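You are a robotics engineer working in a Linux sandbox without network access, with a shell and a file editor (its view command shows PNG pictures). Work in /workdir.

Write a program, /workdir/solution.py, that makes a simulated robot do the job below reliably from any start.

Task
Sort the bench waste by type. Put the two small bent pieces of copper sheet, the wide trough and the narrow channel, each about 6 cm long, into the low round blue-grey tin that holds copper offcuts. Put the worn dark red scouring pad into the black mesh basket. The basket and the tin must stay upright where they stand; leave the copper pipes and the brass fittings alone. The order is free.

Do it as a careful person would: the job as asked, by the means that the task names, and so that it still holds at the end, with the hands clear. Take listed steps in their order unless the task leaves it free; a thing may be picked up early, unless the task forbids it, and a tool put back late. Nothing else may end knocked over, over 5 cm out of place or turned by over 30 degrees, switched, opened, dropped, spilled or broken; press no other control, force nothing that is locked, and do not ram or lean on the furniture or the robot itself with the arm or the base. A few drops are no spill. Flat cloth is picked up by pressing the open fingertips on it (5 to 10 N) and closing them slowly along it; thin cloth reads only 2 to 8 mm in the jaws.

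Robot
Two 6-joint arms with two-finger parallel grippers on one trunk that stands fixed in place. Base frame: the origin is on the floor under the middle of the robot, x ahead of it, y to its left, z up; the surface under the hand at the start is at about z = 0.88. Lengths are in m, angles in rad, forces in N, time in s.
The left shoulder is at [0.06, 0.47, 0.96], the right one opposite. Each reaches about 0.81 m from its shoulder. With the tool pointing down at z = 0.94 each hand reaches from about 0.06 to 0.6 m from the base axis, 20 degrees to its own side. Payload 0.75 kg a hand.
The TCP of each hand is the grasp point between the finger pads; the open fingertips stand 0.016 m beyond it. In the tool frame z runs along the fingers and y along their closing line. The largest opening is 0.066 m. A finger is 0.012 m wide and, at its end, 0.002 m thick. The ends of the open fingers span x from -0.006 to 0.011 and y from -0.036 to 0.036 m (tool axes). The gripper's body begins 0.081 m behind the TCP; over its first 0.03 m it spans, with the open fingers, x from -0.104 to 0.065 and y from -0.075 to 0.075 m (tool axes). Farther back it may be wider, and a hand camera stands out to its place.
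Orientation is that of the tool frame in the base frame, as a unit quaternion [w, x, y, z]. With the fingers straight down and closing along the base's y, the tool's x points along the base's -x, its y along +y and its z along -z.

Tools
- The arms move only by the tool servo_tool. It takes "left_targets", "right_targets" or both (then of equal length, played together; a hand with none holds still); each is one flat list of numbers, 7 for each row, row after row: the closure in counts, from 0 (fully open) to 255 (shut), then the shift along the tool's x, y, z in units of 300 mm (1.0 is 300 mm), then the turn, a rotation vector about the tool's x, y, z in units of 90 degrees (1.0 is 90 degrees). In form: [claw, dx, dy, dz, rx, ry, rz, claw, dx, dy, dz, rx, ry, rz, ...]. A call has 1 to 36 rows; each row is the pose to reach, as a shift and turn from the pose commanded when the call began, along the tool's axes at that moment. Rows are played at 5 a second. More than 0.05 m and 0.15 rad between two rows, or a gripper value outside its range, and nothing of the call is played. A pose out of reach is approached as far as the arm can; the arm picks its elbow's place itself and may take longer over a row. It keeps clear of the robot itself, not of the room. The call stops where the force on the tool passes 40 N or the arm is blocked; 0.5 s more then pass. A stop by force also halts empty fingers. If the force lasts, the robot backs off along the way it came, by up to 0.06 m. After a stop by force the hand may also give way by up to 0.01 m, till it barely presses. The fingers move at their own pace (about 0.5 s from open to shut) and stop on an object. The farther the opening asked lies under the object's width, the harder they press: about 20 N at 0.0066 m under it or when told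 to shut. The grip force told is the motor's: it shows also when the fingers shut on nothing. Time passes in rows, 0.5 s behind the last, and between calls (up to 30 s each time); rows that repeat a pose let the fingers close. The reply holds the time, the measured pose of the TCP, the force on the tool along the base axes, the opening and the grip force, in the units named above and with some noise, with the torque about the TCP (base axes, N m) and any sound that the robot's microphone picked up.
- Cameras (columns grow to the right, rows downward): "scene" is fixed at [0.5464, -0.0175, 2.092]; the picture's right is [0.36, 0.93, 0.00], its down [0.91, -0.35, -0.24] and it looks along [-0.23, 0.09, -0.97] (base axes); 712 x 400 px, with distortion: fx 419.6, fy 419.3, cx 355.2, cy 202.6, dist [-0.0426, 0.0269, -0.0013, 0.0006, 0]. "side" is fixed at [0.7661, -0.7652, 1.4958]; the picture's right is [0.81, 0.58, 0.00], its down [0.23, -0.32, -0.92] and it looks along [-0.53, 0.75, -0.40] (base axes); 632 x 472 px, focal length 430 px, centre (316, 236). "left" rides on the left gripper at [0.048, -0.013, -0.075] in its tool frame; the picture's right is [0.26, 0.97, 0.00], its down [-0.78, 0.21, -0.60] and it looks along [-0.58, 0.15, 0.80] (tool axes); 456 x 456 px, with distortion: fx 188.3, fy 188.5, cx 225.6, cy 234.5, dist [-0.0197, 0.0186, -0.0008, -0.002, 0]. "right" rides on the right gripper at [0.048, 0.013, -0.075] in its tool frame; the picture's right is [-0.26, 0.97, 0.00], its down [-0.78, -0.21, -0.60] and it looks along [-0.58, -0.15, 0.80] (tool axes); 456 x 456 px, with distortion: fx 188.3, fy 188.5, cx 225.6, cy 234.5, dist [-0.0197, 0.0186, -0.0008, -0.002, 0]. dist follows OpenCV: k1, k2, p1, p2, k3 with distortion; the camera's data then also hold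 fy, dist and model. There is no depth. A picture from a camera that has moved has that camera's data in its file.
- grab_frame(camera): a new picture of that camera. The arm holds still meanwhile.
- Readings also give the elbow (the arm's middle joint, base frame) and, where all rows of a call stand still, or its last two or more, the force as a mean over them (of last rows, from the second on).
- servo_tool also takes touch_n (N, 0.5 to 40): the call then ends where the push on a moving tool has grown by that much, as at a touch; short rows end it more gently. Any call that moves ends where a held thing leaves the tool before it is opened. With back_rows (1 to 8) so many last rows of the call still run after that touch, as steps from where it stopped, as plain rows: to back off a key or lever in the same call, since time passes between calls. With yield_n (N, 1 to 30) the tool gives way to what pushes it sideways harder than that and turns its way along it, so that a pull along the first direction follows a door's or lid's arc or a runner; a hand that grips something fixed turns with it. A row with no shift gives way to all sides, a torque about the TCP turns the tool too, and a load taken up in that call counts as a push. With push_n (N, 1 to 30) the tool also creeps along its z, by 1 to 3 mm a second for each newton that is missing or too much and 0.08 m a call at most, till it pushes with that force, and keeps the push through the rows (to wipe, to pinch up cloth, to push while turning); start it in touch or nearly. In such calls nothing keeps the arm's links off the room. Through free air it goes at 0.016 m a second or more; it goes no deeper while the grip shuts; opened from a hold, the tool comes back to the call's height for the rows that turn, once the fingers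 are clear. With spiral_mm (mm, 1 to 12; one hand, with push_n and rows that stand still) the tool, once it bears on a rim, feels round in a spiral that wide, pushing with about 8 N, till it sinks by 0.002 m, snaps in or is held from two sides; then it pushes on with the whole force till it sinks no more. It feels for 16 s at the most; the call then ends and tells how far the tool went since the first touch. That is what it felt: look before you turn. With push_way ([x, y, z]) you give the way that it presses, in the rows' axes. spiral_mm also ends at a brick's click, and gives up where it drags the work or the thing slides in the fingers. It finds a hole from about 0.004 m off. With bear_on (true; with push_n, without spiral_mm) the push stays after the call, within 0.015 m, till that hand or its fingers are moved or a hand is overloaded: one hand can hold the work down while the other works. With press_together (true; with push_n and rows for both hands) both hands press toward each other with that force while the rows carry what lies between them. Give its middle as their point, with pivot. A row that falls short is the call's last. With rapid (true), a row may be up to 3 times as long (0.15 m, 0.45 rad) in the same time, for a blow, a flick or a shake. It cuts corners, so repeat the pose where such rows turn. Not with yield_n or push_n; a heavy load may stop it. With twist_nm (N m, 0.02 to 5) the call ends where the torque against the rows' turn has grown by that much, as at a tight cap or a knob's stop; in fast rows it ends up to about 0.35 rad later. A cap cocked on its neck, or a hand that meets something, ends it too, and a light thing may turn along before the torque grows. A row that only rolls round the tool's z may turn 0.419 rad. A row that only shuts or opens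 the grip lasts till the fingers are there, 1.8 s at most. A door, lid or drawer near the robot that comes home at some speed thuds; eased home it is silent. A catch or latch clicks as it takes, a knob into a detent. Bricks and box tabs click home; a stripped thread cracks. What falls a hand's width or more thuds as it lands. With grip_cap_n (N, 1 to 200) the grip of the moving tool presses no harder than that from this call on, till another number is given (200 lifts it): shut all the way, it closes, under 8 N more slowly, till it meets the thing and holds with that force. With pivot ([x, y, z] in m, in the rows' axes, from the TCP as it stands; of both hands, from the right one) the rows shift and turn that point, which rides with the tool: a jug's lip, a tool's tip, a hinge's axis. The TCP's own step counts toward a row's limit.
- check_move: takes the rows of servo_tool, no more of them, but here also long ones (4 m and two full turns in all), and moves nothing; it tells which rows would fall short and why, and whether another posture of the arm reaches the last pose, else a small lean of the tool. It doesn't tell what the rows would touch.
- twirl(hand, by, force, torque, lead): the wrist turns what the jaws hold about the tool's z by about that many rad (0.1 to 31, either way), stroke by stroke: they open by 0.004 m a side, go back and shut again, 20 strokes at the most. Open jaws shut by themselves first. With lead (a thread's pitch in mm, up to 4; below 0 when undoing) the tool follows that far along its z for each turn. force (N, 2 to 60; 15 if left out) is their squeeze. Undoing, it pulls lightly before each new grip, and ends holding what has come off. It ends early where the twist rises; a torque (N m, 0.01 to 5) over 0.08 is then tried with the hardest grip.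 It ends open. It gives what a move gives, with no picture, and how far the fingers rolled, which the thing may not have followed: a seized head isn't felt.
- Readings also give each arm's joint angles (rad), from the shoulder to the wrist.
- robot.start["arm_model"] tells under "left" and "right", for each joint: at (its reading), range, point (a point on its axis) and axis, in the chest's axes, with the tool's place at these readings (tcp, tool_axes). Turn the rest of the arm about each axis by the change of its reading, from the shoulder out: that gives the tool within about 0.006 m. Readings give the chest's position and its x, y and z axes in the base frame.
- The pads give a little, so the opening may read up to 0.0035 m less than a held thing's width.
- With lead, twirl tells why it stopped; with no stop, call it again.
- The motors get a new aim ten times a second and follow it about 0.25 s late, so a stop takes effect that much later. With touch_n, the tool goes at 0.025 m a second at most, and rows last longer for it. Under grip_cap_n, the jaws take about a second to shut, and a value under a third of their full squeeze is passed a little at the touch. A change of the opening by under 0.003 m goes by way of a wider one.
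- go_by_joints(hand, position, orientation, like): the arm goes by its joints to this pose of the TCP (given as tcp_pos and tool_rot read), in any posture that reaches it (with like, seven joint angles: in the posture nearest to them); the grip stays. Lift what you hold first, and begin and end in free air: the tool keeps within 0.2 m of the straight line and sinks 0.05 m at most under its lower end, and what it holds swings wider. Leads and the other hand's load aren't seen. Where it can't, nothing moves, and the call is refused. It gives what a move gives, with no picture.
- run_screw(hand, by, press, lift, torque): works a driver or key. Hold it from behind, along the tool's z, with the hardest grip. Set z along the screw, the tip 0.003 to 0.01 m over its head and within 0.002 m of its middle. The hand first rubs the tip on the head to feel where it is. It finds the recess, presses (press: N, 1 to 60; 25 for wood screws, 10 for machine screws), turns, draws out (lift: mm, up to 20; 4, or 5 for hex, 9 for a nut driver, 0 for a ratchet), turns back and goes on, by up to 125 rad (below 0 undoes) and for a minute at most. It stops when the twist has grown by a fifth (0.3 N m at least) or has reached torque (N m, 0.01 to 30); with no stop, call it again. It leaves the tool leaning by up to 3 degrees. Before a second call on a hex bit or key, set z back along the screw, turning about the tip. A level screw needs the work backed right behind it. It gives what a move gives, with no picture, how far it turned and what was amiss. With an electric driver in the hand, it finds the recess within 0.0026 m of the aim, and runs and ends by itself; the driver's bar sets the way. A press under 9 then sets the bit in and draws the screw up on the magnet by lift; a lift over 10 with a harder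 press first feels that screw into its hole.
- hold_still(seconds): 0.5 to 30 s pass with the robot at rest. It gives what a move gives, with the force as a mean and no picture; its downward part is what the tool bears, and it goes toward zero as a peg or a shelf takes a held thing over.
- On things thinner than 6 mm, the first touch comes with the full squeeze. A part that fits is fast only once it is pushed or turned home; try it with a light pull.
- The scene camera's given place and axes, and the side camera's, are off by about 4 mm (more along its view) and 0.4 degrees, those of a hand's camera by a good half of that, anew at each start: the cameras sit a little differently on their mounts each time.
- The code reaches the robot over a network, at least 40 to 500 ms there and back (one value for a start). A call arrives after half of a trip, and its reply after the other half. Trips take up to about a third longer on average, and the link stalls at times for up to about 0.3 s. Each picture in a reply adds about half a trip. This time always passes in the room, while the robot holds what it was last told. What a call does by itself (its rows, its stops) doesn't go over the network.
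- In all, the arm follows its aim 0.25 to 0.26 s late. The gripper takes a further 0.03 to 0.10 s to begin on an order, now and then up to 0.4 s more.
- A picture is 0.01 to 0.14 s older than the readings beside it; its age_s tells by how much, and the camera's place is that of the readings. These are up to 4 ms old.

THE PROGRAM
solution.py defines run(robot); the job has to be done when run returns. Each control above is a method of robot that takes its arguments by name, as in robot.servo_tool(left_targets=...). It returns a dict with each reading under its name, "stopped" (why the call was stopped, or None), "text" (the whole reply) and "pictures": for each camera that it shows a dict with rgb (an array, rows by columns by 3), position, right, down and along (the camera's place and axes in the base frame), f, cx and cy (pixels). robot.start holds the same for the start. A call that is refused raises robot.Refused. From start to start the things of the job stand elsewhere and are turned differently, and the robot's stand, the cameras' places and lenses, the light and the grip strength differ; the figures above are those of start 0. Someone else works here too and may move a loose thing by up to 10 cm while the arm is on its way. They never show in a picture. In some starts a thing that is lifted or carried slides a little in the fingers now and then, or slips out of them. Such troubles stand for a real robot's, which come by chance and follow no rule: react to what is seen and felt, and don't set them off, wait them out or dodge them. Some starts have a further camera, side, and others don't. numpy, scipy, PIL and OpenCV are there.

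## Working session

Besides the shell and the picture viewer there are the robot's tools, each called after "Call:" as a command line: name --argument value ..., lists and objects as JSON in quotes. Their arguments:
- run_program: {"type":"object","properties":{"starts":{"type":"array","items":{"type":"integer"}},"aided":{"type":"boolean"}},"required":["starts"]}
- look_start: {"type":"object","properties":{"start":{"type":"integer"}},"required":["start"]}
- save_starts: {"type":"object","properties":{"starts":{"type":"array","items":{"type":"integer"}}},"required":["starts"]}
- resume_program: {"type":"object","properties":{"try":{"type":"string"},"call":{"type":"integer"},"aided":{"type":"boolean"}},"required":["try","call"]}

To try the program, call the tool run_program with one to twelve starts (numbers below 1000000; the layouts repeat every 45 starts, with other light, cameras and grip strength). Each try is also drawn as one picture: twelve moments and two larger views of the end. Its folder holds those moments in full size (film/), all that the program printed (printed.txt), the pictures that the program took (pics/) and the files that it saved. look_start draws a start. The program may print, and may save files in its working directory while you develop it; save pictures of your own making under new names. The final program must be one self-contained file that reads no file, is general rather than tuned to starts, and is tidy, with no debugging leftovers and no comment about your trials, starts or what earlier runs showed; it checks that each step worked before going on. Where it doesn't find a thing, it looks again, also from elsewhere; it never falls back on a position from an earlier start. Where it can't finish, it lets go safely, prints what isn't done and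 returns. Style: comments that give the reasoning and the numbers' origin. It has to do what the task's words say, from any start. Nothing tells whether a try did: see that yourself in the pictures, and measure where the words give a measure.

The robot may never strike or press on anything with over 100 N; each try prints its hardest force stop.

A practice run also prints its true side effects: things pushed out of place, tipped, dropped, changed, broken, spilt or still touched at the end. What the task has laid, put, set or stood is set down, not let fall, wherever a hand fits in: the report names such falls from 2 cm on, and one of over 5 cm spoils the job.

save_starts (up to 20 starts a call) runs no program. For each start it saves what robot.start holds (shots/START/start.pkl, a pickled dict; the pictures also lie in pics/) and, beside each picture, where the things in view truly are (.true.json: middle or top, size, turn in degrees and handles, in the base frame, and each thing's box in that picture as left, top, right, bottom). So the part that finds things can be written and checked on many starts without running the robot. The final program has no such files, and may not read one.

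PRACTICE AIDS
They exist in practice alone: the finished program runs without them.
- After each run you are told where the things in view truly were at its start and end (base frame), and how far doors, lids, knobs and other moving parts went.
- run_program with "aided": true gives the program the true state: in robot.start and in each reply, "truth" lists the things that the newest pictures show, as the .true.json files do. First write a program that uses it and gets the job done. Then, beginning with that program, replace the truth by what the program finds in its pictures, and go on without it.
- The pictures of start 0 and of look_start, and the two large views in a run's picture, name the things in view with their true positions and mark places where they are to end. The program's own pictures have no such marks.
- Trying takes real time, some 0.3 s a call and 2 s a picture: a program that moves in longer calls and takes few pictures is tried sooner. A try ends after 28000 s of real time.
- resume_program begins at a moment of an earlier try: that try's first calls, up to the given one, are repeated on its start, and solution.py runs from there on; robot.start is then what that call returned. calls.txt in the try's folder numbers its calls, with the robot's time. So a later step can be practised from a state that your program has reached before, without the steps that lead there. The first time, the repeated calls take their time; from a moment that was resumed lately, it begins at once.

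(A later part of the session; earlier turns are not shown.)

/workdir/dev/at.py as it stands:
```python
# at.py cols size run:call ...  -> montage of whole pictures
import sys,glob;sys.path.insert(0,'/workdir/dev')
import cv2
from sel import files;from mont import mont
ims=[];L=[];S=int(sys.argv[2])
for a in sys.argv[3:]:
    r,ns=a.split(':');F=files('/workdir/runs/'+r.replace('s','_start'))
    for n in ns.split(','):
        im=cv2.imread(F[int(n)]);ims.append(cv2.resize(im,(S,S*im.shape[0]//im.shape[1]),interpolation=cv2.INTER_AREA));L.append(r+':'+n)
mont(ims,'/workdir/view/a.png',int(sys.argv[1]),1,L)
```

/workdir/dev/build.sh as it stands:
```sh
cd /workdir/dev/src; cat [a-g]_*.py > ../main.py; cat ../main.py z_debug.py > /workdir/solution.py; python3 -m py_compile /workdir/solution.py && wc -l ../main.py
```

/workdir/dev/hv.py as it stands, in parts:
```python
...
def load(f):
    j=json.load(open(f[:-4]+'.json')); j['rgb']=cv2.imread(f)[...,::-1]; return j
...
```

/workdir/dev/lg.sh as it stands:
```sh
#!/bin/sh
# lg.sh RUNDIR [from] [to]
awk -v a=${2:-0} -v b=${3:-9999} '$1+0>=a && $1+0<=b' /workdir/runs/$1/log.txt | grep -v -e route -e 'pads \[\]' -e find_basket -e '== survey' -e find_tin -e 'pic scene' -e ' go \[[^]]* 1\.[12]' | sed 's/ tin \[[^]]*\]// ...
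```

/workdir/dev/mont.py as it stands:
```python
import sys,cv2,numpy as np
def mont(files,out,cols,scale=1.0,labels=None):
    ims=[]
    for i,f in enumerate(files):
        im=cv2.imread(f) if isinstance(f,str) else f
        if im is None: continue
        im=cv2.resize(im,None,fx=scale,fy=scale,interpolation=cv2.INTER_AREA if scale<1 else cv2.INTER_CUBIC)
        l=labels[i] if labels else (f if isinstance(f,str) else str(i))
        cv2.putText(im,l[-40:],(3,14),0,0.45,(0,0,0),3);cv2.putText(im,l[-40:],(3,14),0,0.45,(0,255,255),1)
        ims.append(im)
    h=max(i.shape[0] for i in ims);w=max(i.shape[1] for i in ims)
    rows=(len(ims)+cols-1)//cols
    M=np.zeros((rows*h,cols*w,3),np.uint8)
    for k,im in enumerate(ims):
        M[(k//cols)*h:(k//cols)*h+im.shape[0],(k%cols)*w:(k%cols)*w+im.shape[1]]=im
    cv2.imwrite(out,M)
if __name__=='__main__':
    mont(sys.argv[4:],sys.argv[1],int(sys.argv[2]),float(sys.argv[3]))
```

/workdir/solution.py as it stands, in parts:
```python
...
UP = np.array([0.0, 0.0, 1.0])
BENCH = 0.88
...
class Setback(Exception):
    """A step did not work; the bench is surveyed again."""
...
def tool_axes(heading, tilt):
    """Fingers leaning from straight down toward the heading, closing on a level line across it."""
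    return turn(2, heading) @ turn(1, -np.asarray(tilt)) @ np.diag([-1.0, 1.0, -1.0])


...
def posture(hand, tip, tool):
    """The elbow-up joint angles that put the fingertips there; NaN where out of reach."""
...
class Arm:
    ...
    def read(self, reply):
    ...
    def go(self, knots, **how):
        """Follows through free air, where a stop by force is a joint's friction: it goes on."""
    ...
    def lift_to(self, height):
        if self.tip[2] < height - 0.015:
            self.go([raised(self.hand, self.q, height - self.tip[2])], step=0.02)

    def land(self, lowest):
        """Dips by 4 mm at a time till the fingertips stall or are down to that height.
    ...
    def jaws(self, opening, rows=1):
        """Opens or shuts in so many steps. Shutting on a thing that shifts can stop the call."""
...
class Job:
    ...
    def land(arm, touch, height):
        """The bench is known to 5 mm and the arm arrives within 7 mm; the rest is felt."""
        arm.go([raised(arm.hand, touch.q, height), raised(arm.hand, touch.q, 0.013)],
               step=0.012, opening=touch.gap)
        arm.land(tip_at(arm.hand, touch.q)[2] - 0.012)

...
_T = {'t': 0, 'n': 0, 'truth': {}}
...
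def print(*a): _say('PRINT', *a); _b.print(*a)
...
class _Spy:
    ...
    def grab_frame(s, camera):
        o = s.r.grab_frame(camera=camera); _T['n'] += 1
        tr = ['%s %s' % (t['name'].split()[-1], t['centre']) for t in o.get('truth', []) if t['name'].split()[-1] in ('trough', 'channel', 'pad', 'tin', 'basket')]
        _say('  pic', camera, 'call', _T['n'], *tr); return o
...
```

```bash
cd /workdir/dev; cat > x_place.py <<'EOF'

# puts a piece beside clutter (as the other worker might), then lets the job go on
_pit=Job.put_in_tin
_S={'done':False}
def _truth(self,cam,name):
    o=self.robot.r.grab_frame(camera=cam);_T['n']+=1
    t=[t for t in o['truth'] if name in t['name']]
    return t[0] if t else None
def _put(self,arm,tilt):
    if _S['done']: return _pit(self,arm,tilt)
    key=round(self.robot.start['right_tcp_pos'][0]*1e4+self.robot.start['left_tcp_pos'][2]*1e4+self.robot.start['right_tcp_pos'][1]*1e4)
    G=None
    for t in self.robot.start['truth']:
        if t['name']=='wire brush': G=np.array(t['centre'])+[0.292,-0.837,0]
    off,ang=CASES[CASE%len(CASES)]
    goal=G+[*off,0];goal[2]=0.884
    name='channel' if arm.gap>0.01 else 'trough'
    if name!=WHICH: return _pit(self,arm,tilt)
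    hd=np.radians(ang)
    tool=tool_axes(np.array(hd),np.array(max(tilt,0.0)))
    tip=goal.copy()
    arm.go([posture(arm.hand,tip+0.06*UP,tool)])
    arm.go([posture(arm.hand,tip+0.03*UP,tool)],step=0.012)
    t=_truth(self,'right',name)
    if t is None: raise Setback('lost')
    tip[:2]=arm.tip[:2]+goal[:2]-t['centre'][:2];tip[2]=arm.tip[2]+0.885-t['centre'][2]
    arm.go([posture(arm.hand,tip+0.02*UP,tool),posture(arm.hand,tip+0.008*UP,tool)],step=0.01);arm.land(tip[2]-0.004)
    arm.jaws(arm.gap+0.007,rows=2);arm.lift_to(BENCH+0.08)
    _S['done']=True;self.piece_lifted=False;self.tried.clear()
    print('PLACED',goal,_truth(self,'right',name)['centre'])
Job.put_in_tin=_put
_adv=Job.advance
def _advance(self):
    self.room.things=[t for t in self.room.things if t.name!='pad'];self.pad_in_basket=True
    return _adv(self)
Job.advance=_advance
CASES=[((-0.035,0.067),10),((0.04,0.10),0),((0.078,0.125),60),((-0.095,0.02),80),((-0.06,0.055),40),((0.01,0.06),-10)]
WHICH='channel'
EOF
sh build.sh; cat x_place.py >> ../solution.py; echo 'CASE=0' >> ../solution.py; python3 - <<'EOF'
import json,glob
for s in range(35):
    f=glob.glob(f'/workdir/shots/{s}/pics/*scene.true.json')
    j=json.load(open(f[0])); j=j if isinstance(j,list) else j.get('things',j)
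    d={t['name']:t['centre'] for t in j}
    print(s,d.get('wire brush'),d.get('pressure gauge'),d.get('copper channel'), end=' | ' if s%2==0 else '\n')
EOF
```

```text
1334 ../main.py
0 [0.26, 0.52, 0.9] [0.552, -0.317, 0.89] [0.572, -0.168, 0.884] | 1 [0.31, 0.57, 0.9] [0.602, -0.267, 0.89] [0.532, -0.061, 0.884]
2 [0.26, 0.57, 0.9] [0.552, -0.267, 0.89] [0.514, -0.04, 0.884] | 3 [0.26, 0.57, 0.9] [0.552, -0.267, 0.89] [0.485, -0.127, 0.884]
4 [0.31, 0.67, 0.9] None [0.528, 0.009, 0.884] | 5 [0.31, 0.57, 0.9] [0.602, -0.267, 0.89] [0.52, -0.12, 0.884]
6 [0.26, 0.47, 0.9] [0.552, -0.367, 0.89] [0.552, -0.231, 0.884] | 7 [0.26, 0.57, 0.9] None [0.556, -0.131, 0.884]
8 [0.26, 0.52, 0.9] [0.552, -0.317, 0.89] [0.471, -0.183, 0.884] | 9 [0.31, 0.57, 0.9] [0.602, -0.267, 0.89] [0.54, -0.139, 0.884]
10 [0.26, 0.62, 0.9] None [0.509, -0.052, 0.884] | 11 [0.26, 0.62, 0.9] None [0.569, -0.082, 0.884]
12 [0.31, 0.57, 0.9] [0.602, -0.267, 0.89] [0.513, -0.135, 0.884] | 13 [0.36, 0.62, 0.9] None [0.577, -0.087, 0.884]
14 [0.26, 0.62, 0.9] None [0.464, 0.021, 0.884] | 15 [0.26, 0.52, 0.9] [0.552, -0.317, 0.89] [0.546, -0.162, 0.884]
16 [0.26, 0.57, 0.9] [0.552, -0.267, 0.89] [0.548, -0.091, 0.884] | 17 [0.26, 0.52, 0.9] [0.552, -0.317, 0.89] [0.483, -0.148, 0.884]
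18 [0.36, 0.52, 0.9] None [0.566, -0.065, 0.884] | 19 [0.36, 0.52, 0.9] None [0.658, -0.195, 0.884]
20 [0.31, 0.47, 0.9] [0.602, -0.367, 0.89] [0.526, -0.165, 0.884] | 21 [0.26, 0.52, 0.9] [0.552, -0.317, 0.89] [0.504, -0.088, 0.884]
22 [0.31, 0.77, 0.9] None [0.593, 0.074, 0.884] | 23 [0.31, 0.57, 0.9] [0.602, -0.267, 0.89] [0.535, -0.127, 0.884]
24 [0.26, 0.52, 0.9] [0.552, -0.317, 0.89] [0.549, -0.102, 0.884] | 25 [0.31, 0.57, 0.9] [0.602, -0.267, 0.89] [0.522, -0.041, 0.884]
26 [0.26, 0.62, 0.9] None [0.502, -0.082, 0.884] | 27 [0.26, 0.42, 0.9] [0.552, -0.417, 0.89] [0.467, -0.19, 0.884]
28 [0.26, 0.72, 0.9] None [0.477, 0.026, 0.884] | 29 [0.26, 0.62, 0.9] None [0.533, -0.074, 0.884]
30 [0.31, 0.47, 0.9] [0.602, -0.367, 0.89] [0.55, -0.202, 0.884] | 31 [0.26, 0.52, 0.9] [0.552, -0.317, 0.89] [0.565, -0.177, 0.884]
32 [0.31, 0.57, 0.9] [0.602, -0.267, 0.89] [0.52, -0.12, 0.884] | 33 [0.26, 0.62, 0.9] None [0.539, -0.076, 0.884]
34 [0.26, 0.62, 0.9] None [0.48, -0.013, 0.884] | 
```

```bash
cd /workdir/dev; python3 - <<'EOF'
s=open('x_place.py').read()
s=s.replace("    off,ang=CASES[CASE%len(CASES)]\n","    c=[t['centre'] for t in self.robot.start['truth'] if 'channel' in t['name']][0]\n    off,ang=CASES[int(np.argmin([np.hypot(c[0]-x,c[1]-y) for x,y in [(.513,-.135),(.485,-.127),(.471,-.183),(.483,-.148),(.535,-.127),(.504,-.088)]]))]\n")
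open('x_place.py','w').write(s)
EOF
sh build.sh; cat x_place.py >> ../solution.py
```

```text
1334 ../main.py
```

Call:
run_program --starts '[12,3,8,17,23,21]' --aided true

```text
start 12: the program ran to its end; ended at 237 s after 145 calls; force stops 0; side effects: none; picture: runs/052_start12/film.png
truly, at the start (base frame, m): copper trough middle [0.582, -0.071, 0.884], turned -82.0 degrees; scrap tin middle [0.364, -0.281, 0.903], turned 113.0 degrees; copper channel middle [0.513, -0.135, 0.884], turned 169.0 degrees; scouring pad middle [0.332, -0.097, 0.886]; waste paper basket middle [0.404, 0.268, 1.025], turned -84.0 degrees; wire brush middle [0.31, 0.57, 0.9], turned -88.0 degrees; pipe offcut middle [0.348, -0.288, 0.887], turned 113.0 degrees; pipe offcut middle [0.363, -0.281, 0.887], turned 113.0 degrees; pipe offcut middle [0.379, -0.274, 0.887], turned 113.0 degrees; copper boiler plate middle [0.549, 0.51, 0.883], turned -90.0 degrees; steel parts tray middle [0.59, -0.61, 0.891], turned 0.0 degrees; steel cab side middle [0.547, 0.68, 0.881], turned -90.0 degrees; pressure gauge middle [0.602, -0.267, 0.89], turned -89.0 degrees; bent copper pipe middle [0.61, -0.333, 0.887], turned -90.0 degrees; pen middle [0.35, -0.83, 0.885], turned -85.0 degrees; timer dial middle [0.671, 0.536, 0.918], turned to 0.0 degrees (shut 0.0, open 120.0)
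truly, at the end (base frame, m): copper trough middle [0.359, -0.277, 0.894], turned -63.0 degrees; scrap tin middle [0.364, -0.281, 0.903], turned 113.0 degrees; copper channel middle [0.356, -0.288, 0.898], turned 136.0 degrees; scouring pad middle [0.329, -0.093, 0.886]; waste paper basket middle [0.404, 0.268, 1.025], turned -84.0 degrees; wire brush middle [0.31, 0.57, 0.9], turned -88.0 degrees; vice jaw middle [0.264, 0.9, 0.948], slid to 0.0 (shut 0.0, open 0.08); pen middle [0.35, -0.83, 0.885], turned -85.0 degrees
truly, parts that move: timer dial turns from 0 (shut) to 120 (open) degrees: 0 at the start, 0 to 0 on the way, 0 at the end; vice jaw slides from 0 (shut) to 80 (open) mm: 0 at the start, 0 to 0 on the way, 0 at the end; valve adjuster turns from -180 (shut) to 180 (open) degrees: 0 at the start, 0 to 0 on the way, 0 at the end; valve adjuster turns from -180 (shut) to 180 (open) degrees: -0 at the start, -0 to -0 on the way, -0 at the end; valve lever turns from 0 (shut) to 60 (open) degrees: -0 at the start, -0 to -0 on the way, -0 at the end; valve adjuster turns from -180 (shut) to 180 (open) degrees: -0 at the start, -0 to -0 on the way, -0 at the end
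PLACED [ 0.567 -0.2    0.884] [0.565, -0.202, 0.884]
Carrying the channel: stopped in row 11 (right hand): the held thing left the tool; the commanded pose is now the measured one.
Looking again: the channel was not delivered.
All sorted.

start 3: the program ran to its end; ended at 166 s after 101 calls; force stops 0; side effects: none; picture: runs/052_start3/film.png
truly, at the start (base frame, m): copper trough middle [0.483, -0.042, 0.884], turned 169.0 degrees; scrap tin middle [0.289, -0.224, 0.903], turned 43.0 degrees; copper channel middle [0.485, -0.127, 0.884], turned 64.0 degrees; scouring pad middle [0.256, -0.063, 0.886]; waste paper basket middle [0.36, 0.225, 1.025], turned 131.0 degrees; wire brush middle [0.26, 0.57, 0.9], turned -88.0 degrees; copper boiler plate middle [0.499, 0.51, 0.883], turned -90.0 degrees; pipe offcut middle [0.301, -0.236, 0.887], turned 43.0 degrees; pipe offcut middle [0.289, -0.223, 0.887], turned 43.0 degrees; pipe offcut middle [0.277, -0.211, 0.887], turned 43.0 degrees; union nut on the bent pipe middle [0.525, -0.314, 0.885], turned -90.0 degrees; steel parts tray middle [0.54, -0.61, 0.891], turned 0.0 degrees; steel cab side middle [0.497, 0.68, 0.881], turned -90.0 degrees; timer dial middle [0.621, 0.536, 0.918], turned to 0.0 degrees (shut 0.0, open 120.0); bent copper pipe middle [0.56, -0.333, 0.887], turned -90.0 degrees; pressure gauge middle [0.552, -0.267, 0.89], turned -89.0 degrees
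truly, at the end (base frame, m): copper trough middle [0.294, -0.23, 0.891], turned 153.0 degrees; scrap tin middle [0.289, -0.224, 0.903], turned 43.0 degrees; copper channel middle [0.286, -0.226, 0.893], turned 15.0 degrees; scouring pad middle [0.256, -0.063, 0.886]; waste paper basket middle [0.36, 0.225, 1.025], turned 131.0 degrees; wire brush middle [0.26, 0.57, 0.9], turned -88.0 degrees; copper boiler plate middle [0.499, 0.51, 0.883], turned -90.0 degrees; steel cab side middle [0.497, 0.68, 0.881], turned -90.0 degrees; pen middle [0.3, -0.83, 0.885], turned -85.0 degrees; steel parts tray middle [0.54, -0.61, 0.891], turned 0.0 degrees; vice jaw middle [0.214, 0.9, 0.948], slid to 0.0 (shut 0.0, open 0.08); index card middle [0.385, -0.815, 0.88], turned -87.0 degrees; pump lever middle [0.584, -0.83, 1.033], turned to -0.0 degrees (shut 0.0, open 30.0)
truly, parts that move: timer dial turns from 0 (shut) to 120 (open) degrees: 0 at the start, 0 to 0 on the way, 0 at the end; vice jaw slides from 0 (shut) to 80 (open) mm: 0 at the start, 0 to 0 on the way, 0 at the end; pump lever turns from 0 (shut) to 30 (open) degrees: -0 at the start, -0 to -0 on the way, -0 at the end; valve lever turns from 0 (shut) to 60 (open) degrees: -0 at the start, -0 to -0 on the way, -0 at the end; valve adjuster turns from -180 (shut) to 180 (open) degrees: 0 at the start, 0 to 0 on the way, 0 at the end; valve adjuster turns from -180 (shut) to 180 (open) degrees: -0 at the start, -0 to -0 on the way, -0 at the end; valve adjuster turns from -180 (shut) to 180 (open) degrees: -0 at the start, -0 to -0 on the way, -0 at the end; valve spindle slides from 0 (shut) to 2 (open) mm: -0 at the start, -0 to -0 on the way, -0 at the end
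Carrying the channel: out of reach.
Carrying the channel: out of reach.
Carrying the channel: out of reach.
Carrying the channel: out of reach.
Looking again: the channel was not delivered.
PLACED [ 0.592 -0.167  0.884] [0.594, -0.17, 0.884]
All sorted.

start 8: the program ran to its end; ended at 311 s after 168 calls; force stops 1, the hardest at 40 N; side effects: none; picture: runs/052_start8/film.png
truly, at the start (base frame, m): copper trough middle [0.472, -0.089, 0.884], turned 20.0 degrees; scrap tin middle [0.294, -0.379, 0.903], turned -46.0 degrees; copper channel middle [0.471, -0.183, 0.884], turned -160.0 degrees; scouring pad middle [0.346, -0.036, 0.886]; waste paper basket middle [0.365, 0.226, 1.025], turned -174.0 degrees; wire brush middle [0.26, 0.52, 0.9], turned -88.0 degrees; pipe offcut middle [0.283, -0.391, 0.887], turned -46.0 degrees; pipe offcut middle [0.295, -0.379, 0.887], turned -46.0 degrees; pipe offcut middle [0.307, -0.367, 0.887], turned -46.0 degrees; copper boiler plate middle [0.499, 0.46, 0.883], turned -90.0 degrees; union nut on the bent pipe middle [0.525, -0.364, 0.885], turned -90.0 degrees; steel cab side middle [0.497, 0.63, 0.881], turned -90.0 degrees; pressure gauge middle [0.552, -0.317, 0.89], turned -89.0 degrees; bent copper pipe middle [0.56, -0.383, 0.887], turned -90.0 degrees; thick copper pipe middle [0.544, -0.295, 0.887], turned -90.0 degrees; timer dial middle [0.621, 0.486, 0.918], turned to 0.0 degrees (shut 0.0, open 120.0)
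truly, at the end (base frame, m): copper trough middle [0.286, -0.371, 0.893], turned -24.0 degrees; scrap tin middle [0.295, -0.38, 0.903], turned -46.0 degrees; copper channel middle [0.294, -0.38, 0.895], turned 33.0 degrees; scouring pad middle [0.346, -0.036, 0.886]; waste paper basket middle [0.365, 0.226, 1.025], turned -174.0 degrees; wire brush middle [0.26, 0.52, 0.9], turned -88.0 degrees; vice jaw middle [0.214, 0.85, 0.948], slid to 0.0 (shut 0.0, open 0.08); steel cab side middle [0.497, 0.63, 0.881], turned -90.0 degrees; copper boiler plate middle [0.499, 0.46, 0.883], turned -90.0 degrees; steel parts tray middle [0.54, -0.66, 0.891], turned 0.0 degrees
truly, parts that move: timer dial turns from 0 (shut) to 120 (open) degrees: 0 at the start, 0 to 0 on the way, 0 at the end; vice jaw slides from 0 (shut) to 80 (open) mm: 0 at the start, 0 to 0 on the way, 0 at the end; valve adjuster turns from -180 (shut) to 180 (open) degrees: 0 at the start, 0 to 0 on the way, 0 at the end; valve adjuster turns from -180 (shut) to 180 (open) degrees: -0 at the start, -0 to -0 on the way, -0 at the end; valve adjuster turns from -180 (shut) to 180 (open) degrees: 0 at the start, 0 to 0 on the way, 0 at the end; valve spindle slides from 0 (shut) to 2 (open) mm: -0 at the start, -0 to -0 on the way, -0 at the end; valve adjuster turns from -180 (shut) to 180 (open) degrees: 0 at the start, 0 to 0 on the way, 0 at the end
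Carrying the channel: out of reach.
Carrying the channel: out of reach.
Carrying the channel: out of reach.
Carrying the channel: out of reach.
Looking again: the channel was not delivered.
Carrying the channel: out of reach.
Carrying the channel: out of reach.
Carrying the channel: out of reach.
Carrying the channel: out of reach.
Looking again: the channel was not delivered.
PLACED [ 0.63  -0.192  0.884] [0.632, -0.194, 0.884]
Carrying the channel: stopped in row 9 (right hand): the held thing left the tool; the commanded pose is now the measured one.
Looking again: the channel was not delivered.
All sorted.

start 17: the program ran to its end; ended at 219 s after 121 calls; force stops 0; side effects: gauge nut was pushed out of place; picture: runs/052_start17/film.png
truly, at the start (base frame, m): copper trough middle [0.502, -0.011, 0.884], turned -101.0 degrees; scrap tin middle [0.288, -0.369, 0.903], turned 109.0 degrees; copper channel middle [0.483, -0.148, 0.884], turned -109.0 degrees; scouring pad middle [0.386, -0.126, 0.886]; waste paper basket middle [0.413, 0.195, 1.025], turned 12.0 degrees; wire brush middle [0.26, 0.52, 0.9], turned -88.0 degrees; pipe offcut middle [0.271, -0.374, 0.887], turned 109.0 degrees; pipe offcut middle [0.287, -0.369, 0.887], turned 109.0 degrees; pipe offcut middle [0.303, -0.363, 0.887], turned 109.0 degrees; copper boiler plate middle [0.499, 0.46, 0.883], turned -90.0 degrees; union nut on the bent pipe middle [0.525, -0.364, 0.885], turned -90.0 degrees; steel cab side middle [0.497, 0.63, 0.881], turned -90.0 degrees; pressure gauge middle [0.552, -0.317, 0.89], turned -89.0 degrees; bent copper pipe middle [0.56, -0.383, 0.887], turned -90.0 degrees; thick copper pipe middle [0.544, -0.295, 0.887], turned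 -90.0 degrees; timer dial middle [0.621, 0.486, 0.918], turned to 0.0 degrees (shut 0.0, open 120.0)
truly, at the end (base frame, m): copper trough middle [0.294, -0.362, 0.889], turned -108.0 degrees; scrap tin middle [0.288, -0.369, 0.903], turned 109.0 degrees; copper channel middle [0.288, -0.372, 0.896], turned -144.0 degrees; scouring pad middle [0.386, -0.126, 0.886]; waste paper basket middle [0.413, 0.195, 1.025], turned 12.0 degrees; wire brush middle [0.26, 0.52, 0.9], turned -88.0 degrees; vice jaw middle [0.214, 0.85, 0.948], slid to 0.0 (shut 0.0, open 0.08); steel cab side middle [0.497, 0.63, 0.881], turned -90.0 degrees; copper boiler plate middle [0.499, 0.46, 0.883], turned -90.0 degrees; steel parts tray middle [0.54, -0.66, 0.891], turned 0.0 degrees
truly, parts that move: timer dial turns from 0 (shut) to 120 (open) degrees: 0 at the start, 0 to 0 on the way, 0 at the end; vice jaw slides from 0 (shut) to 80 (open) mm: 0 at the start, 0 to 0 on the way, 0 at the end; valve adjuster turns from -180 (shut) to 180 (open) degrees: -0 at the start, -0 to -0 on the way, -0 at the end; valve adjuster turns from -180 (shut) to 180 (open) degrees: 0 at the start, 0 to 0 on the way, 0 at the end; valve adjuster turns from -180 (shut) to 180 (open) degrees: -0 at the start, -0 to -0 on the way, -0 at the end; valve spindle slides from 0 (shut) to 2 (open) mm: -0 at the start, -0 to -0 on the way, -0 at the end; valve lever turns from 0 (shut) to 60 (open) degrees: -0 at the start, -0 to -0 on the way, -0 at the end
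PLACED [ 0.457 -0.297  0.884] [0.456, -0.298, 0.884]
All sorted.

start 23: the program ran to its end; ended at 225 s after 137 calls; force stops 0; side effects: gauge nut was pushed out of place; picture: runs/052_start23/film.png
truly, at the start (base frame, m): copper trough middle [0.555, -0.036, 0.884], turned -23.0 degrees; scrap tin middle [0.373, -0.297, 0.903], turned -69.0 degrees; copper channel middle [0.535, -0.127, 0.884], turned -127.0 degrees; scouring pad middle [0.4, 0.03, 0.886]; waste paper basket middle [0.383, 0.258, 1.025], turned -9.0 degrees; wire brush middle [0.31, 0.57, 0.9], turned -88.0 degrees; pipe offcut middle [0.358, -0.303, 0.887], turned -69.0 degrees; pipe offcut middle [0.374, -0.297, 0.887], turned -69.0 degrees; pipe offcut middle [0.389, -0.291, 0.887], turned -69.0 degrees; copper boiler plate middle [0.549, 0.51, 0.883], turned -90.0 degrees; union nut on the bent pipe middle [0.575, -0.314, 0.885], turned -90.0 degrees; steel parts tray middle [0.59, -0.61, 0.891], turned 0.0 degrees; steel cab side middle [0.547, 0.68, 0.881], turned -90.0 degrees; pressure gauge middle [0.602, -0.267, 0.89], turned -89.0 degrees; bent copper pipe middle [0.61, -0.333, 0.887], turned -90.0 degrees; timer dial middle [0.671, 0.536, 0.918], turned to 0.0 degrees (shut 0.0, open 120.0)
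truly, at the end (base frame, m): copper trough middle [0.367, -0.299, 0.893], turned -32.0 degrees; scrap tin middle [0.373, -0.297, 0.903], turned -69.0 degrees; copper channel middle [0.385, -0.306, 0.895], turned 81.0 degrees; scouring pad middle [0.4, 0.03, 0.886]; waste paper basket middle [0.383, 0.258, 1.025], turned -9.0 degrees; wire brush middle [0.31, 0.57, 0.9], turned -88.0 degrees; vice jaw middle [0.264, 0.9, 0.948], slid to 0.0 (shut 0.0, open 0.08); pen middle [0.35, -0.83, 0.885], turned -85.0 degrees
truly, parts that move: timer dial turns from 0 (shut) to 120 (open) degrees: 0 at the start, 0 to 0 on the way, 0 at the end; vice jaw slides from 0 (shut) to 80 (open) mm: 0 at the start, 0 to 0 on the way, 0 at the end; valve adjuster turns from -180 (shut) to 180 (open) degrees: 0 at the start, 0 to 0 on the way, 0 at the end; valve adjuster turns from -180 (shut) to 180 (open) degrees: -0 at the start, -0 to -0 on the way, -0 at the end; valve adjuster turns from -180 (shut) to 180 (open) degrees: -0 at the start, -0 to -0 on the way, -0 at the end; valve lever turns from 0 (shut) to 60 (open) degrees: -0 at the start, -0 to -0 on the way, -0 at the end
Looking again: no channel where it was seen.
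PLACED [ 0.542 -0.212  0.884] [0.542, -0.21, 0.886]
Carrying the channel: stopped in row 5 (right hand): the held thing left the tool; the commanded pose is now the measured one.
Looking again: the channel was not delivered.
All sorted.

start 21: the program ran to its end; ended at 262 s after 172 calls; force stops 0; side effects: none; picture: runs/052_start21/film.png
truly, at the start (base frame, m): copper trough middle [0.55, -0.174, 0.884], turned 91.0 degrees; scrap tin middle [0.371, -0.346, 0.903], turned 35.0 degrees; copper channel middle [0.504, -0.088, 0.884], turned 166.0 degrees; scouring pad middle [0.283, -0.163, 0.886]; waste paper basket middle [0.425, 0.107, 1.025], turned 12.0 degrees; wire brush middle [0.26, 0.52, 0.9], turned -88.0 degrees; pipe offcut middle [0.381, -0.359, 0.887], turned 35.0 degrees; pipe offcut middle [0.371, -0.345, 0.887], turned 35.0 degrees; pipe offcut middle [0.361, -0.331, 0.887], turned 35.0 degrees; copper boiler plate middle [0.499, 0.46, 0.883], turned -90.0 degrees; union nut on the bent pipe middle [0.525, -0.364, 0.885], turned -90.0 degrees; steel cab side middle [0.497, 0.63, 0.881], turned -90.0 degrees; pressure gauge middle [0.552, -0.317, 0.89], turned -89.0 degrees; bent copper pipe middle [0.56, -0.383, 0.887], turned -90.0 degrees; thick copper pipe middle [0.544, -0.295, 0.887], turned -90.0 degrees; timer dial middle [0.621, 0.486, 0.918], turned to 0.0 degrees (shut 0.0, open 120.0)
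truly, at the end (base frame, m): copper trough middle [0.367, -0.352, 0.889], turned 114.0 degrees; scrap tin middle [0.371, -0.346, 0.903], turned 35.0 degrees; copper channel middle [0.37, -0.341, 0.895], turned -112.0 degrees; scouring pad middle [0.283, -0.163, 0.886]; waste paper basket middle [0.425, 0.107, 1.025], turned 12.0 degrees; wire brush middle [0.26, 0.52, 0.9], turned -88.0 degrees; vice jaw middle [0.214, 0.85, 0.948], slid to 0.0 (shut 0.0, open 0.08); pipe offcut middle [0.393, -0.366, 0.887], turned 33.0 degrees; steel cab side middle [0.497, 0.63, 0.881], turned -90.0 degrees; copper boiler plate middle [0.499, 0.46, 0.883], turned -90.0 degrees; pipe offcut middle [0.362, -0.324, 0.887], turned -10.0 degrees; steel parts tray middle [0.54, -0.66, 0.891], turned 0.0 degrees
truly, parts that move: timer dial turns from 0 (shut) to 120 (open) degrees: 0 at the start, 0 to 0 on the way, 0 at the end; vice jaw slides from 0 (shut) to 80 (open) mm: 0 at the start, 0 to 0 on the way, 0 at the end; valve adjuster turns from -180 (shut) to 180 (open) degrees: -0 at the start, -0 to -0 on the way, -0 at the end; valve adjuster turns from -180 (shut) to 180 (open) degrees: 0 at the start, 0 to 0 on the way, 0 at the end; valve adjuster turns from -180 (shut) to 180 (open) degrees: -0 at the start, -0 to -0 on the way, -0 at the end; valve spindle slides from 0 (shut) to 2 (open) mm: -0 at the start, -0 to -0 on the way, -0 at the end; valve lever turns from 0 (shut) to 60 (open) degrees: -0 at the start, -0 to -0 on the way, -0 at the end
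Carrying the channel: stopped in row 1 (right hand): the held thing left the tool; the commanded pose is now the measured one.
Looking again: the channel was not delivered.
PLACED [ 0.562 -0.257  0.884] [0.561, -0.257, 0.884]
All sorted.
```

```bash
cd /workdir; for s in 17 23; do t=$(grep PLACED runs/052_start$s/log.txt | awk '{print int($1)}'); sh dev/lg.sh 052_start$s $t 9999 | grep -e 'pic right' -e come_down -e carry -e plan_ -e land -e press -e STOP | cut -c1-125 | head -32; echo; done
```

```text
146.6 plan_grip Touch(right c1.10 tilt0 hd80 d0.465 gap0.051) 
146.6 plan_slide Touch(right c0.22 tilt0 hd-27 d0.471 gap0.003 by [-0.025 -0.025]) 2.5s
146.6 == come_down channel(0.4700 -0.3000 a80 s1.00) Touch(right c0.22 tilt0 hd-27 d0.471 gap0.003 by [-0.025 -0.025])
154.7 pic right call 84 trough [0.294, -0.362, 0.889] channel [0.456, -0.298, 0.884]
154.7 plan_slide Touch(right c0.22 tilt0 hd-27 d0.462 gap0.003 by [-0.025 -0.025]) 2.2s
159.3 pic right call 86 trough [0.294, -0.362, 0.889] channel [0.456, -0.298, 0.884]
159.3 plan_slide Touch(right c0.22 tilt0 hd-27 d0.463 gap0.003 by [-0.025 -0.025]) 2.1s
170.2 r land [ 0.468 -0.294 0.886] low 0.868 894.0 889.7 887.9 886.0 886.0 885.9 886.0 F [-14. -7. 2.]
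173.5 r go [ 0.446 -0.314 0.886] err [3. 6. 1.] F [18. 10. 10.] g 0.002 press
178.8 plan_grip Touch(right c0.25 tilt12 hd50 d0.406 gap0.062) 
178.8 == come_down channel(0.4500 -0.3175 a80 s1.00) Touch(right c0.25 tilt12 hd50 d0.406 gap0.062)
184.1 pic right call 99 trough [0.294, -0.362, 0.889] channel [0.436, -0.316, 0.884]
184.1 plan_grip Touch(right c0.25 tilt12 hd50 d0.393 gap0.062) 
186.5 pic right call 101 trough [0.294, -0.362, 0.889] channel [0.436, -0.316, 0.884]
186.5 plan_grip Touch(right c0.25 tilt12 hd50 d0.393 gap0.062) 
195.6 r land [ 0.434 -0.314 0.882] low 0.869 892.6 888.7 886.8 881.8 881.7 881.6 881.7 F [-7. -1. 6.]
195.6 == carry channel(0.4350 -0.3163 a80 s1.00) Touch(right c0.25 tilt12 hd50 d0.393 gap0.062)
203.1 pic right call 112 trough [0.294, -0.362, 0.889] channel [0.304, -0.354, 0.968]
210.4 r land [ 0.291 -0.375 0.903] low 0.902 919.7 914.7 910.5 907.3 902.6 F [-3. -1. 3.]

107.2 plan_grip Touch(right c0.22 tilt12 hd30 d0.523 gap0.054) 
107.2 == come_down channel(0.5350 -0.2000 a40 s1.00) Touch(right c0.22 tilt12 hd30 d0.523 gap0.054)
113.2 pic right call 76 trough [0.373, -0.303, 0.894] channel [0.542, -0.21, 0.886]
113.2 plan_grip Touch(right c0.59 tilt12 hd20 d0.533 gap0.057) 
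115.3 pic right call 78 trough [0.373, -0.303, 0.894] channel [0.542, -0.21, 0.886]
115.3 plan_grip Touch(right c0.59 tilt12 hd20 d0.532 gap0.057) 
122.0 r land [ 0.555 -0.208 0.883] low 0.869 894.3 893.4 887.7 882.9 882.6 882.5 882.5 F [-7. -4. 4.]
122.0 == carry channel(0.5498 -0.2085 a40 s1.00) Touch(right c0.59 tilt12 hd20 d0.532 gap0.057)
128.8 STOP call 87 stopped in row 5 (right hand): the held thing left the tool
128.8 pic right call 88 trough [0.373, -0.303, 0.894] channel [0.549, -0.2, 0.884]
139.3 plan_grip Touch(right c0.27 tilt0 hd-170 d0.569 gap0.054) 
139.3 == come_down channel(0.5375 -0.1875 a0 s1.00) Touch(right c0.27 tilt0 hd-170 d0.569 gap0.054)
149.5 pic right call 97 trough [0.373, -0.303, 0.894] channel [0.549, -0.2, 0.884]
149.5 plan_grip Touch(right c1.02 tilt0 hd-175 d0.577 gap0.051) 
149.5 plan_slide Touch(right c0.31 tilt20 hd80 d0.545 gap0.003 by [-0.1 0. ]) 1.7s
157.1 pic right call 99 trough [0.373, -0.303, 0.894] channel [0.549, -0.2, 0.884]
157.1 plan_slide Touch(right c0.31 tilt20 hd79 d0.546 gap0.003 by [-0.1 0.025]) 1.4s
160.7 pic right call 101 trough [0.373, -0.303, 0.894] channel [0.549, -0.2, 0.884]
160.7 plan_slide Touch(right c0.31 tilt20 hd79 d0.545 gap0.003 by [-0.1 0.025]) 1.3s
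168.1 r land [ 0.564 -0.198 0.885] low 0.870 894.7 890.9 885.1 884.7 884.5 884.6 F [-3. -1. 4.]
173.4 r go [ 0.479 -0.178 0.882] err [14. -4. -3.] F [21. 5. 8.] g 0.0028 press
179.6 plan_grip Touch(right c0.00 tilt0 hd-200 d0.545 gap0.051) 
179.6 == come_down channel(0.4925 -0.1650 a160 s1.00) Touch(right c0.00 tilt0 hd-200 d0.545 gap0.051)
189.0 pic right call 114 trough [0.373, -0.303, 0.894] channel [0.501, -0.176, 0.884]
189.0 plan_grip Touch(right c0.02 tilt0 hd-195 d0.554 gap0.051) 
190.8 pic right call 116 trough [0.373, -0.303, 0.894] channel [0.501, -0.176, 0.884]
190.8 plan_grip Touch(right c0.01 tilt0 hd-195 d0.551 gap0.051) 
198.4 r land [ 0.504 -0.171 0.879] low 0.868 894.4 891.1 889.6 883.3 880.5 879.4 879.4 879.5 F [6. 5. 7.]
198.4 == carry channel(0.5027 -0.1683 a165 s1.00) Touch(right c0.01 tilt0 hd-195 d0.551 gap0.051)
209.4 pic right call 128 trough [0.373, -0.303, 0.894] channel [0.362, -0.269, 0.97]
215.6 r land [ 0.376 -0.297 0.898] low 0.896 910.1 904.3 900.7 898.9 897.9 F [-9. -6. 8.]
```

```bash
cd /workdir; python3 dev/at.py 3 400 052s17:84,86,99 052s23:76,78,97
```

```text
(no output)
```

View /workdir/view/a.png

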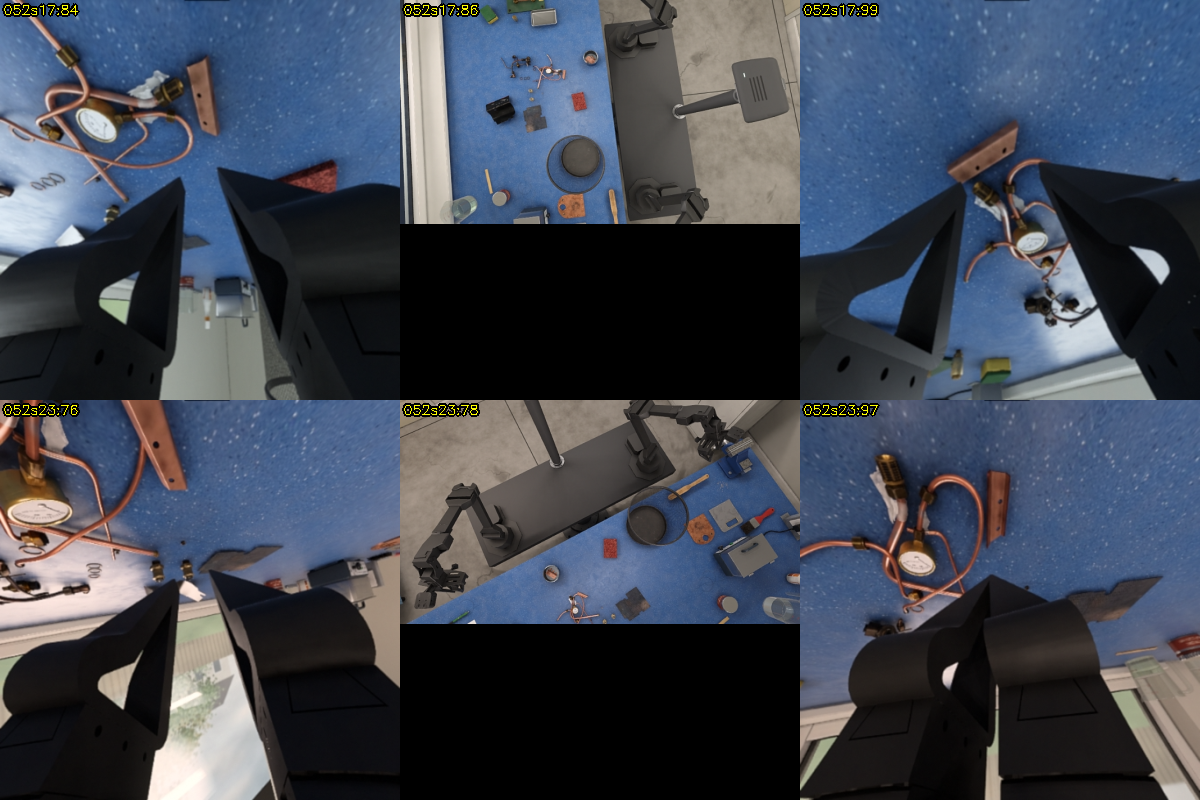

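```bash
cd /workdir; ls runs/052_start17/pics | tail -8; for s in 17 23; do ls runs/052_start$s/pics/*right.png | xargs -n1 basename | tr '\n' ' '; echo; done; cat dev/nudge.py | head -30
```

```text
120_right.json
120_right.png
122_right.json
122_right.png
135_right.json
135_right.png
145_scene.json
145_scene.png
000_right.png 009_right.png 012_right.png 035_right.png 038_right.png 052_right.png 057_right.png 070_right.png 072_right.png 087_right.png 098_right.png 103_right.png 105_right.png 120_right.png 122_right.png 135_right.png 
000_right.png 008_right.png 010_right.png 034_right.png 036_right.png 050_right.png 052_right.png 059_right.png 061_right.png 075_right.png 087_right.png 093_right.png 095_right.png 107_right.png 118_right.png 120_right.png 123_right.png 137_right.png 140_right.png 153_right.png 
import glob,re,sys,numpy as np
for pre in sys.argv[1:]:
  for d in sorted(glob.glob('/workdir/runs/%s*'%pre)):
    last={};o=[];ctx=''
    for l in open(d+'/log.txt'):
        if '== ' in l and 'survey' not in l: ctx=' '.join(l.split('==')[1].replace('(',' ').split()[:2])
        if ' pic ' in l:
            for n in ('tin','basket'):
                m=re.search(n+r' \[([^\]]*)\]',l)
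                if m:
                    p=np.array(eval(m[1]))
                    if n in last and np.linalg.norm(p-last[n])>(0.0019 if n=='tin' else 0.0005): o.append('%s %.0fmm@%s(%s)'%(n,1000*np.linalg.norm(p-last[n]),l.split()[0],ctx))
                    last[n]=p
    if o: print(d.split('/')[-1],*o)
```

```bash
cd /workdir; python3 - <<'EOF'
import sys;sys.path.insert(0,'dev')
from mont import mont
f=['runs/052_start17/pics/%03d_right.png'%n for n in (87,98,103,120)]+['runs/052_start23/pics/%03d_right.png'%n for n in (87,93,118,137)]
mont(f,'view/a.png',4,0.8,[x[5:] for x in f])
EOF
```

```text
(no output)
```

View /workdir/view/a.png

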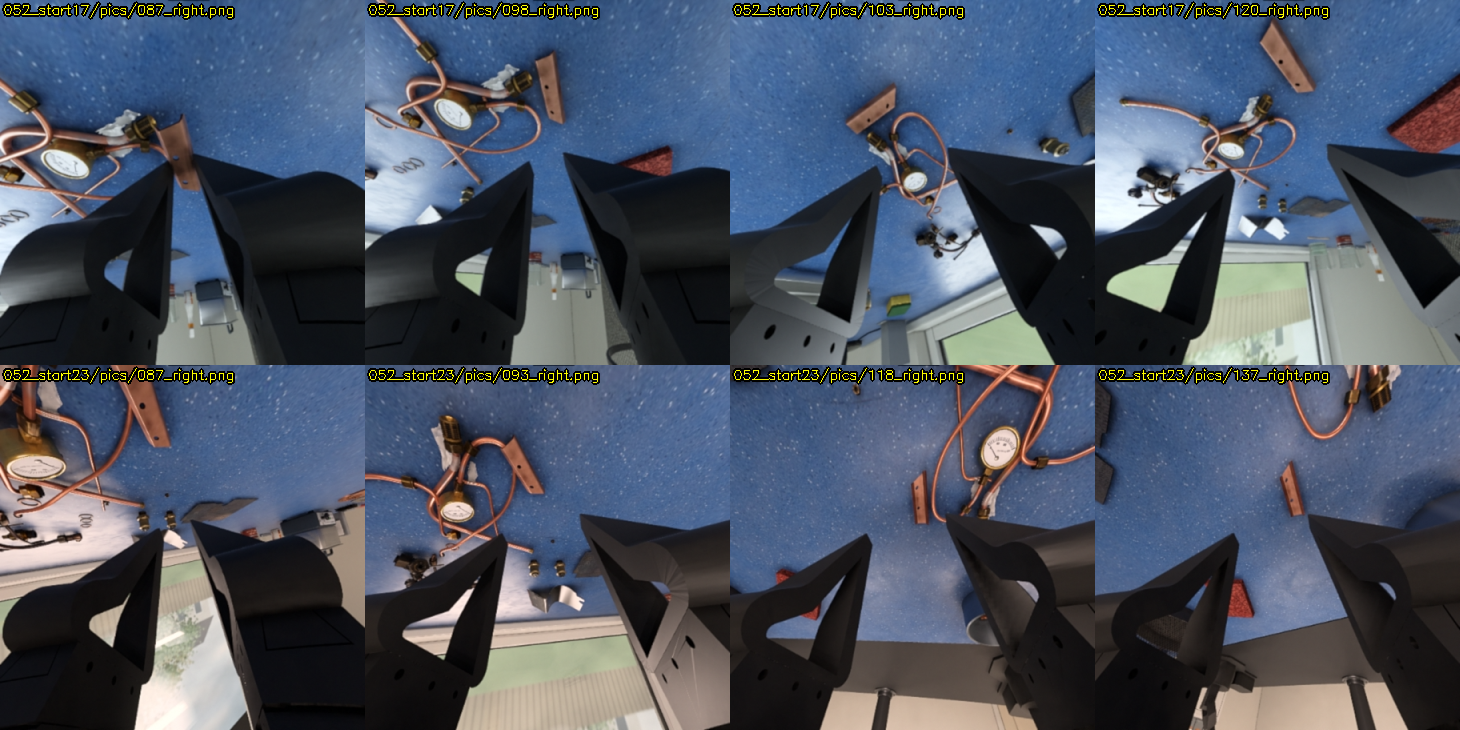

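```bash
cd /workdir; sh dev/lg.sh 052_start8 | grep -B7 -A6 'STOP.*force' | cut -c1-130; echo; sh dev/lg.sh 052_start21 | grep -A10 put_in_tin | grep -e land -e jaws -e in_hand -e tin_b -e 'pic right'| cut -c1-130
```

```text
161.1 r jaws [ 0.482 -0.202 0.881] F [-2. -2. 12.] g 0.0145 30.4
162.8 r go [ 0.484 -0.198 0.951] err [-3. 0. -6.] F [13. 11. 1.] g 0.0144 
165.3 r go [ 0.626 -0.191 0.935] err [-4. 1. -9.] F [-25. -10. -5.] g 0.0142 
166.6 r go [ 0.632 -0.191 0.919] err [2. 1. 5.] F [27. 12. 5.] g 0.0142 
168.9 r go [ 0.635 -0.189 0.886] err [-0. -1. -4.] F [12. 4. 5.] g 0.0142 
173.3 r land [ 0.635 -0.188 0.881] low 0.878 885.9 881.2 881.4 881.4 881.2 F [ 4. -1. 7.]
174.8 r jaws [ 0.635 -0.188 0.88 ] F [16. 7. 9.] g 0.0212 0.1
176.2 STOP call 101 stopped in row 3 (right hand): the force on the tool passed its limit at 40 N (the readings are from after the
176.2 r go [ 0.636 -0.187 0.904] err [ -3. -1. -57.] F [8. 3. 6.] g 0.0219 
177.9 r go [ 0.639 -0.187 0.967] err [-0. -0. 6.] F [19. 8. 0.] g 0.0219 
177.9 PRINT PLACED [ 0.63 -0.192 0.884] [0.632, -0.194, 0.884]
184.0 pieces [channel(0.6375 -0.2075 a70 s0.68), channel(0.6175 -0.2150 a160 s0.19)] 
184.0 pads [pad(0.3475 -0.0500 a62 s0.84)] 
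184.0 plan_grip Touch(right c0.57 tilt37 hd60 d0.549 gap0.054) 

 30.8 pic right call 22 trough [0.366, -0.344, 0.974] channel [0.504, -0.088, 0.884]
 30.8 tin_below [[ 0.378 -0.35 0.88 ], 0.925] 
 30.8 in_hand [True, 0.012] 
 35.9 r land [ 0.38 -0.364 0.916] low 0.918 933.5 928.6 923.5 920.6 916.0 F [-3. -0. 2.]
 37.4 r jaws [ 0.38 -0.363 0.915] F [ 0. -0. 4.] g 0.0118 0.1
246.0 pic right call 161 trough [0.37, -0.35, 0.894] channel [0.369, -0.337, 0.972]
246.0 tin_below [[ 0.375 -0.347 0.88 ], 0.937] 
246.0 in_hand [True, 0.001] 
253.4 r land [ 0.372 -0.351 0.899] low 0.896 911.6 906.7 902.3 899.0 898.9 898.7 898.7 F [-0. 0. 9.]
255.2 r jaws [ 0.372 -0.351 0.898] F [-2. -1. 2.] g 0.0271 0.1
```

```bash
cd /workdir/dev; sh build.sh; cp -r src /tmp/src_v8; cat fin.py | head -30
```

```text
1334 ../main.py
import glob,re,sys,numpy as np
rows=[]
for pre in sys.argv[1:]:
  for d in sorted(glob.glob('/workdir/runs/%s*'%pre)):
    last={}
    for l in open(d+'/log.txt'):
        if ' pic ' in l:
            for n in ('tin','trough','channel','pad','basket'):
                m=re.search(n+r' \[([^\]]*)\]',l)
                if m: last[n]=np.array(eval(m[1]))
    if 'tin' not in last: continue
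    for n in ('trough','channel'):
        if n in last: rows.append((np.hypot(*(last[n]-last['tin'])[:2]),last[n][2],n,d.split('/')[-1]))
rows.sort(key=lambda r:-r[0])
print(len(rows))
for r in rows[:12]: print('%.4f %.4f %s %s'%r)
rows.sort(key=lambda r:-r[1]); print()
for r in rows[:8]: print('%.4f %.4f %s %s'%r)
```

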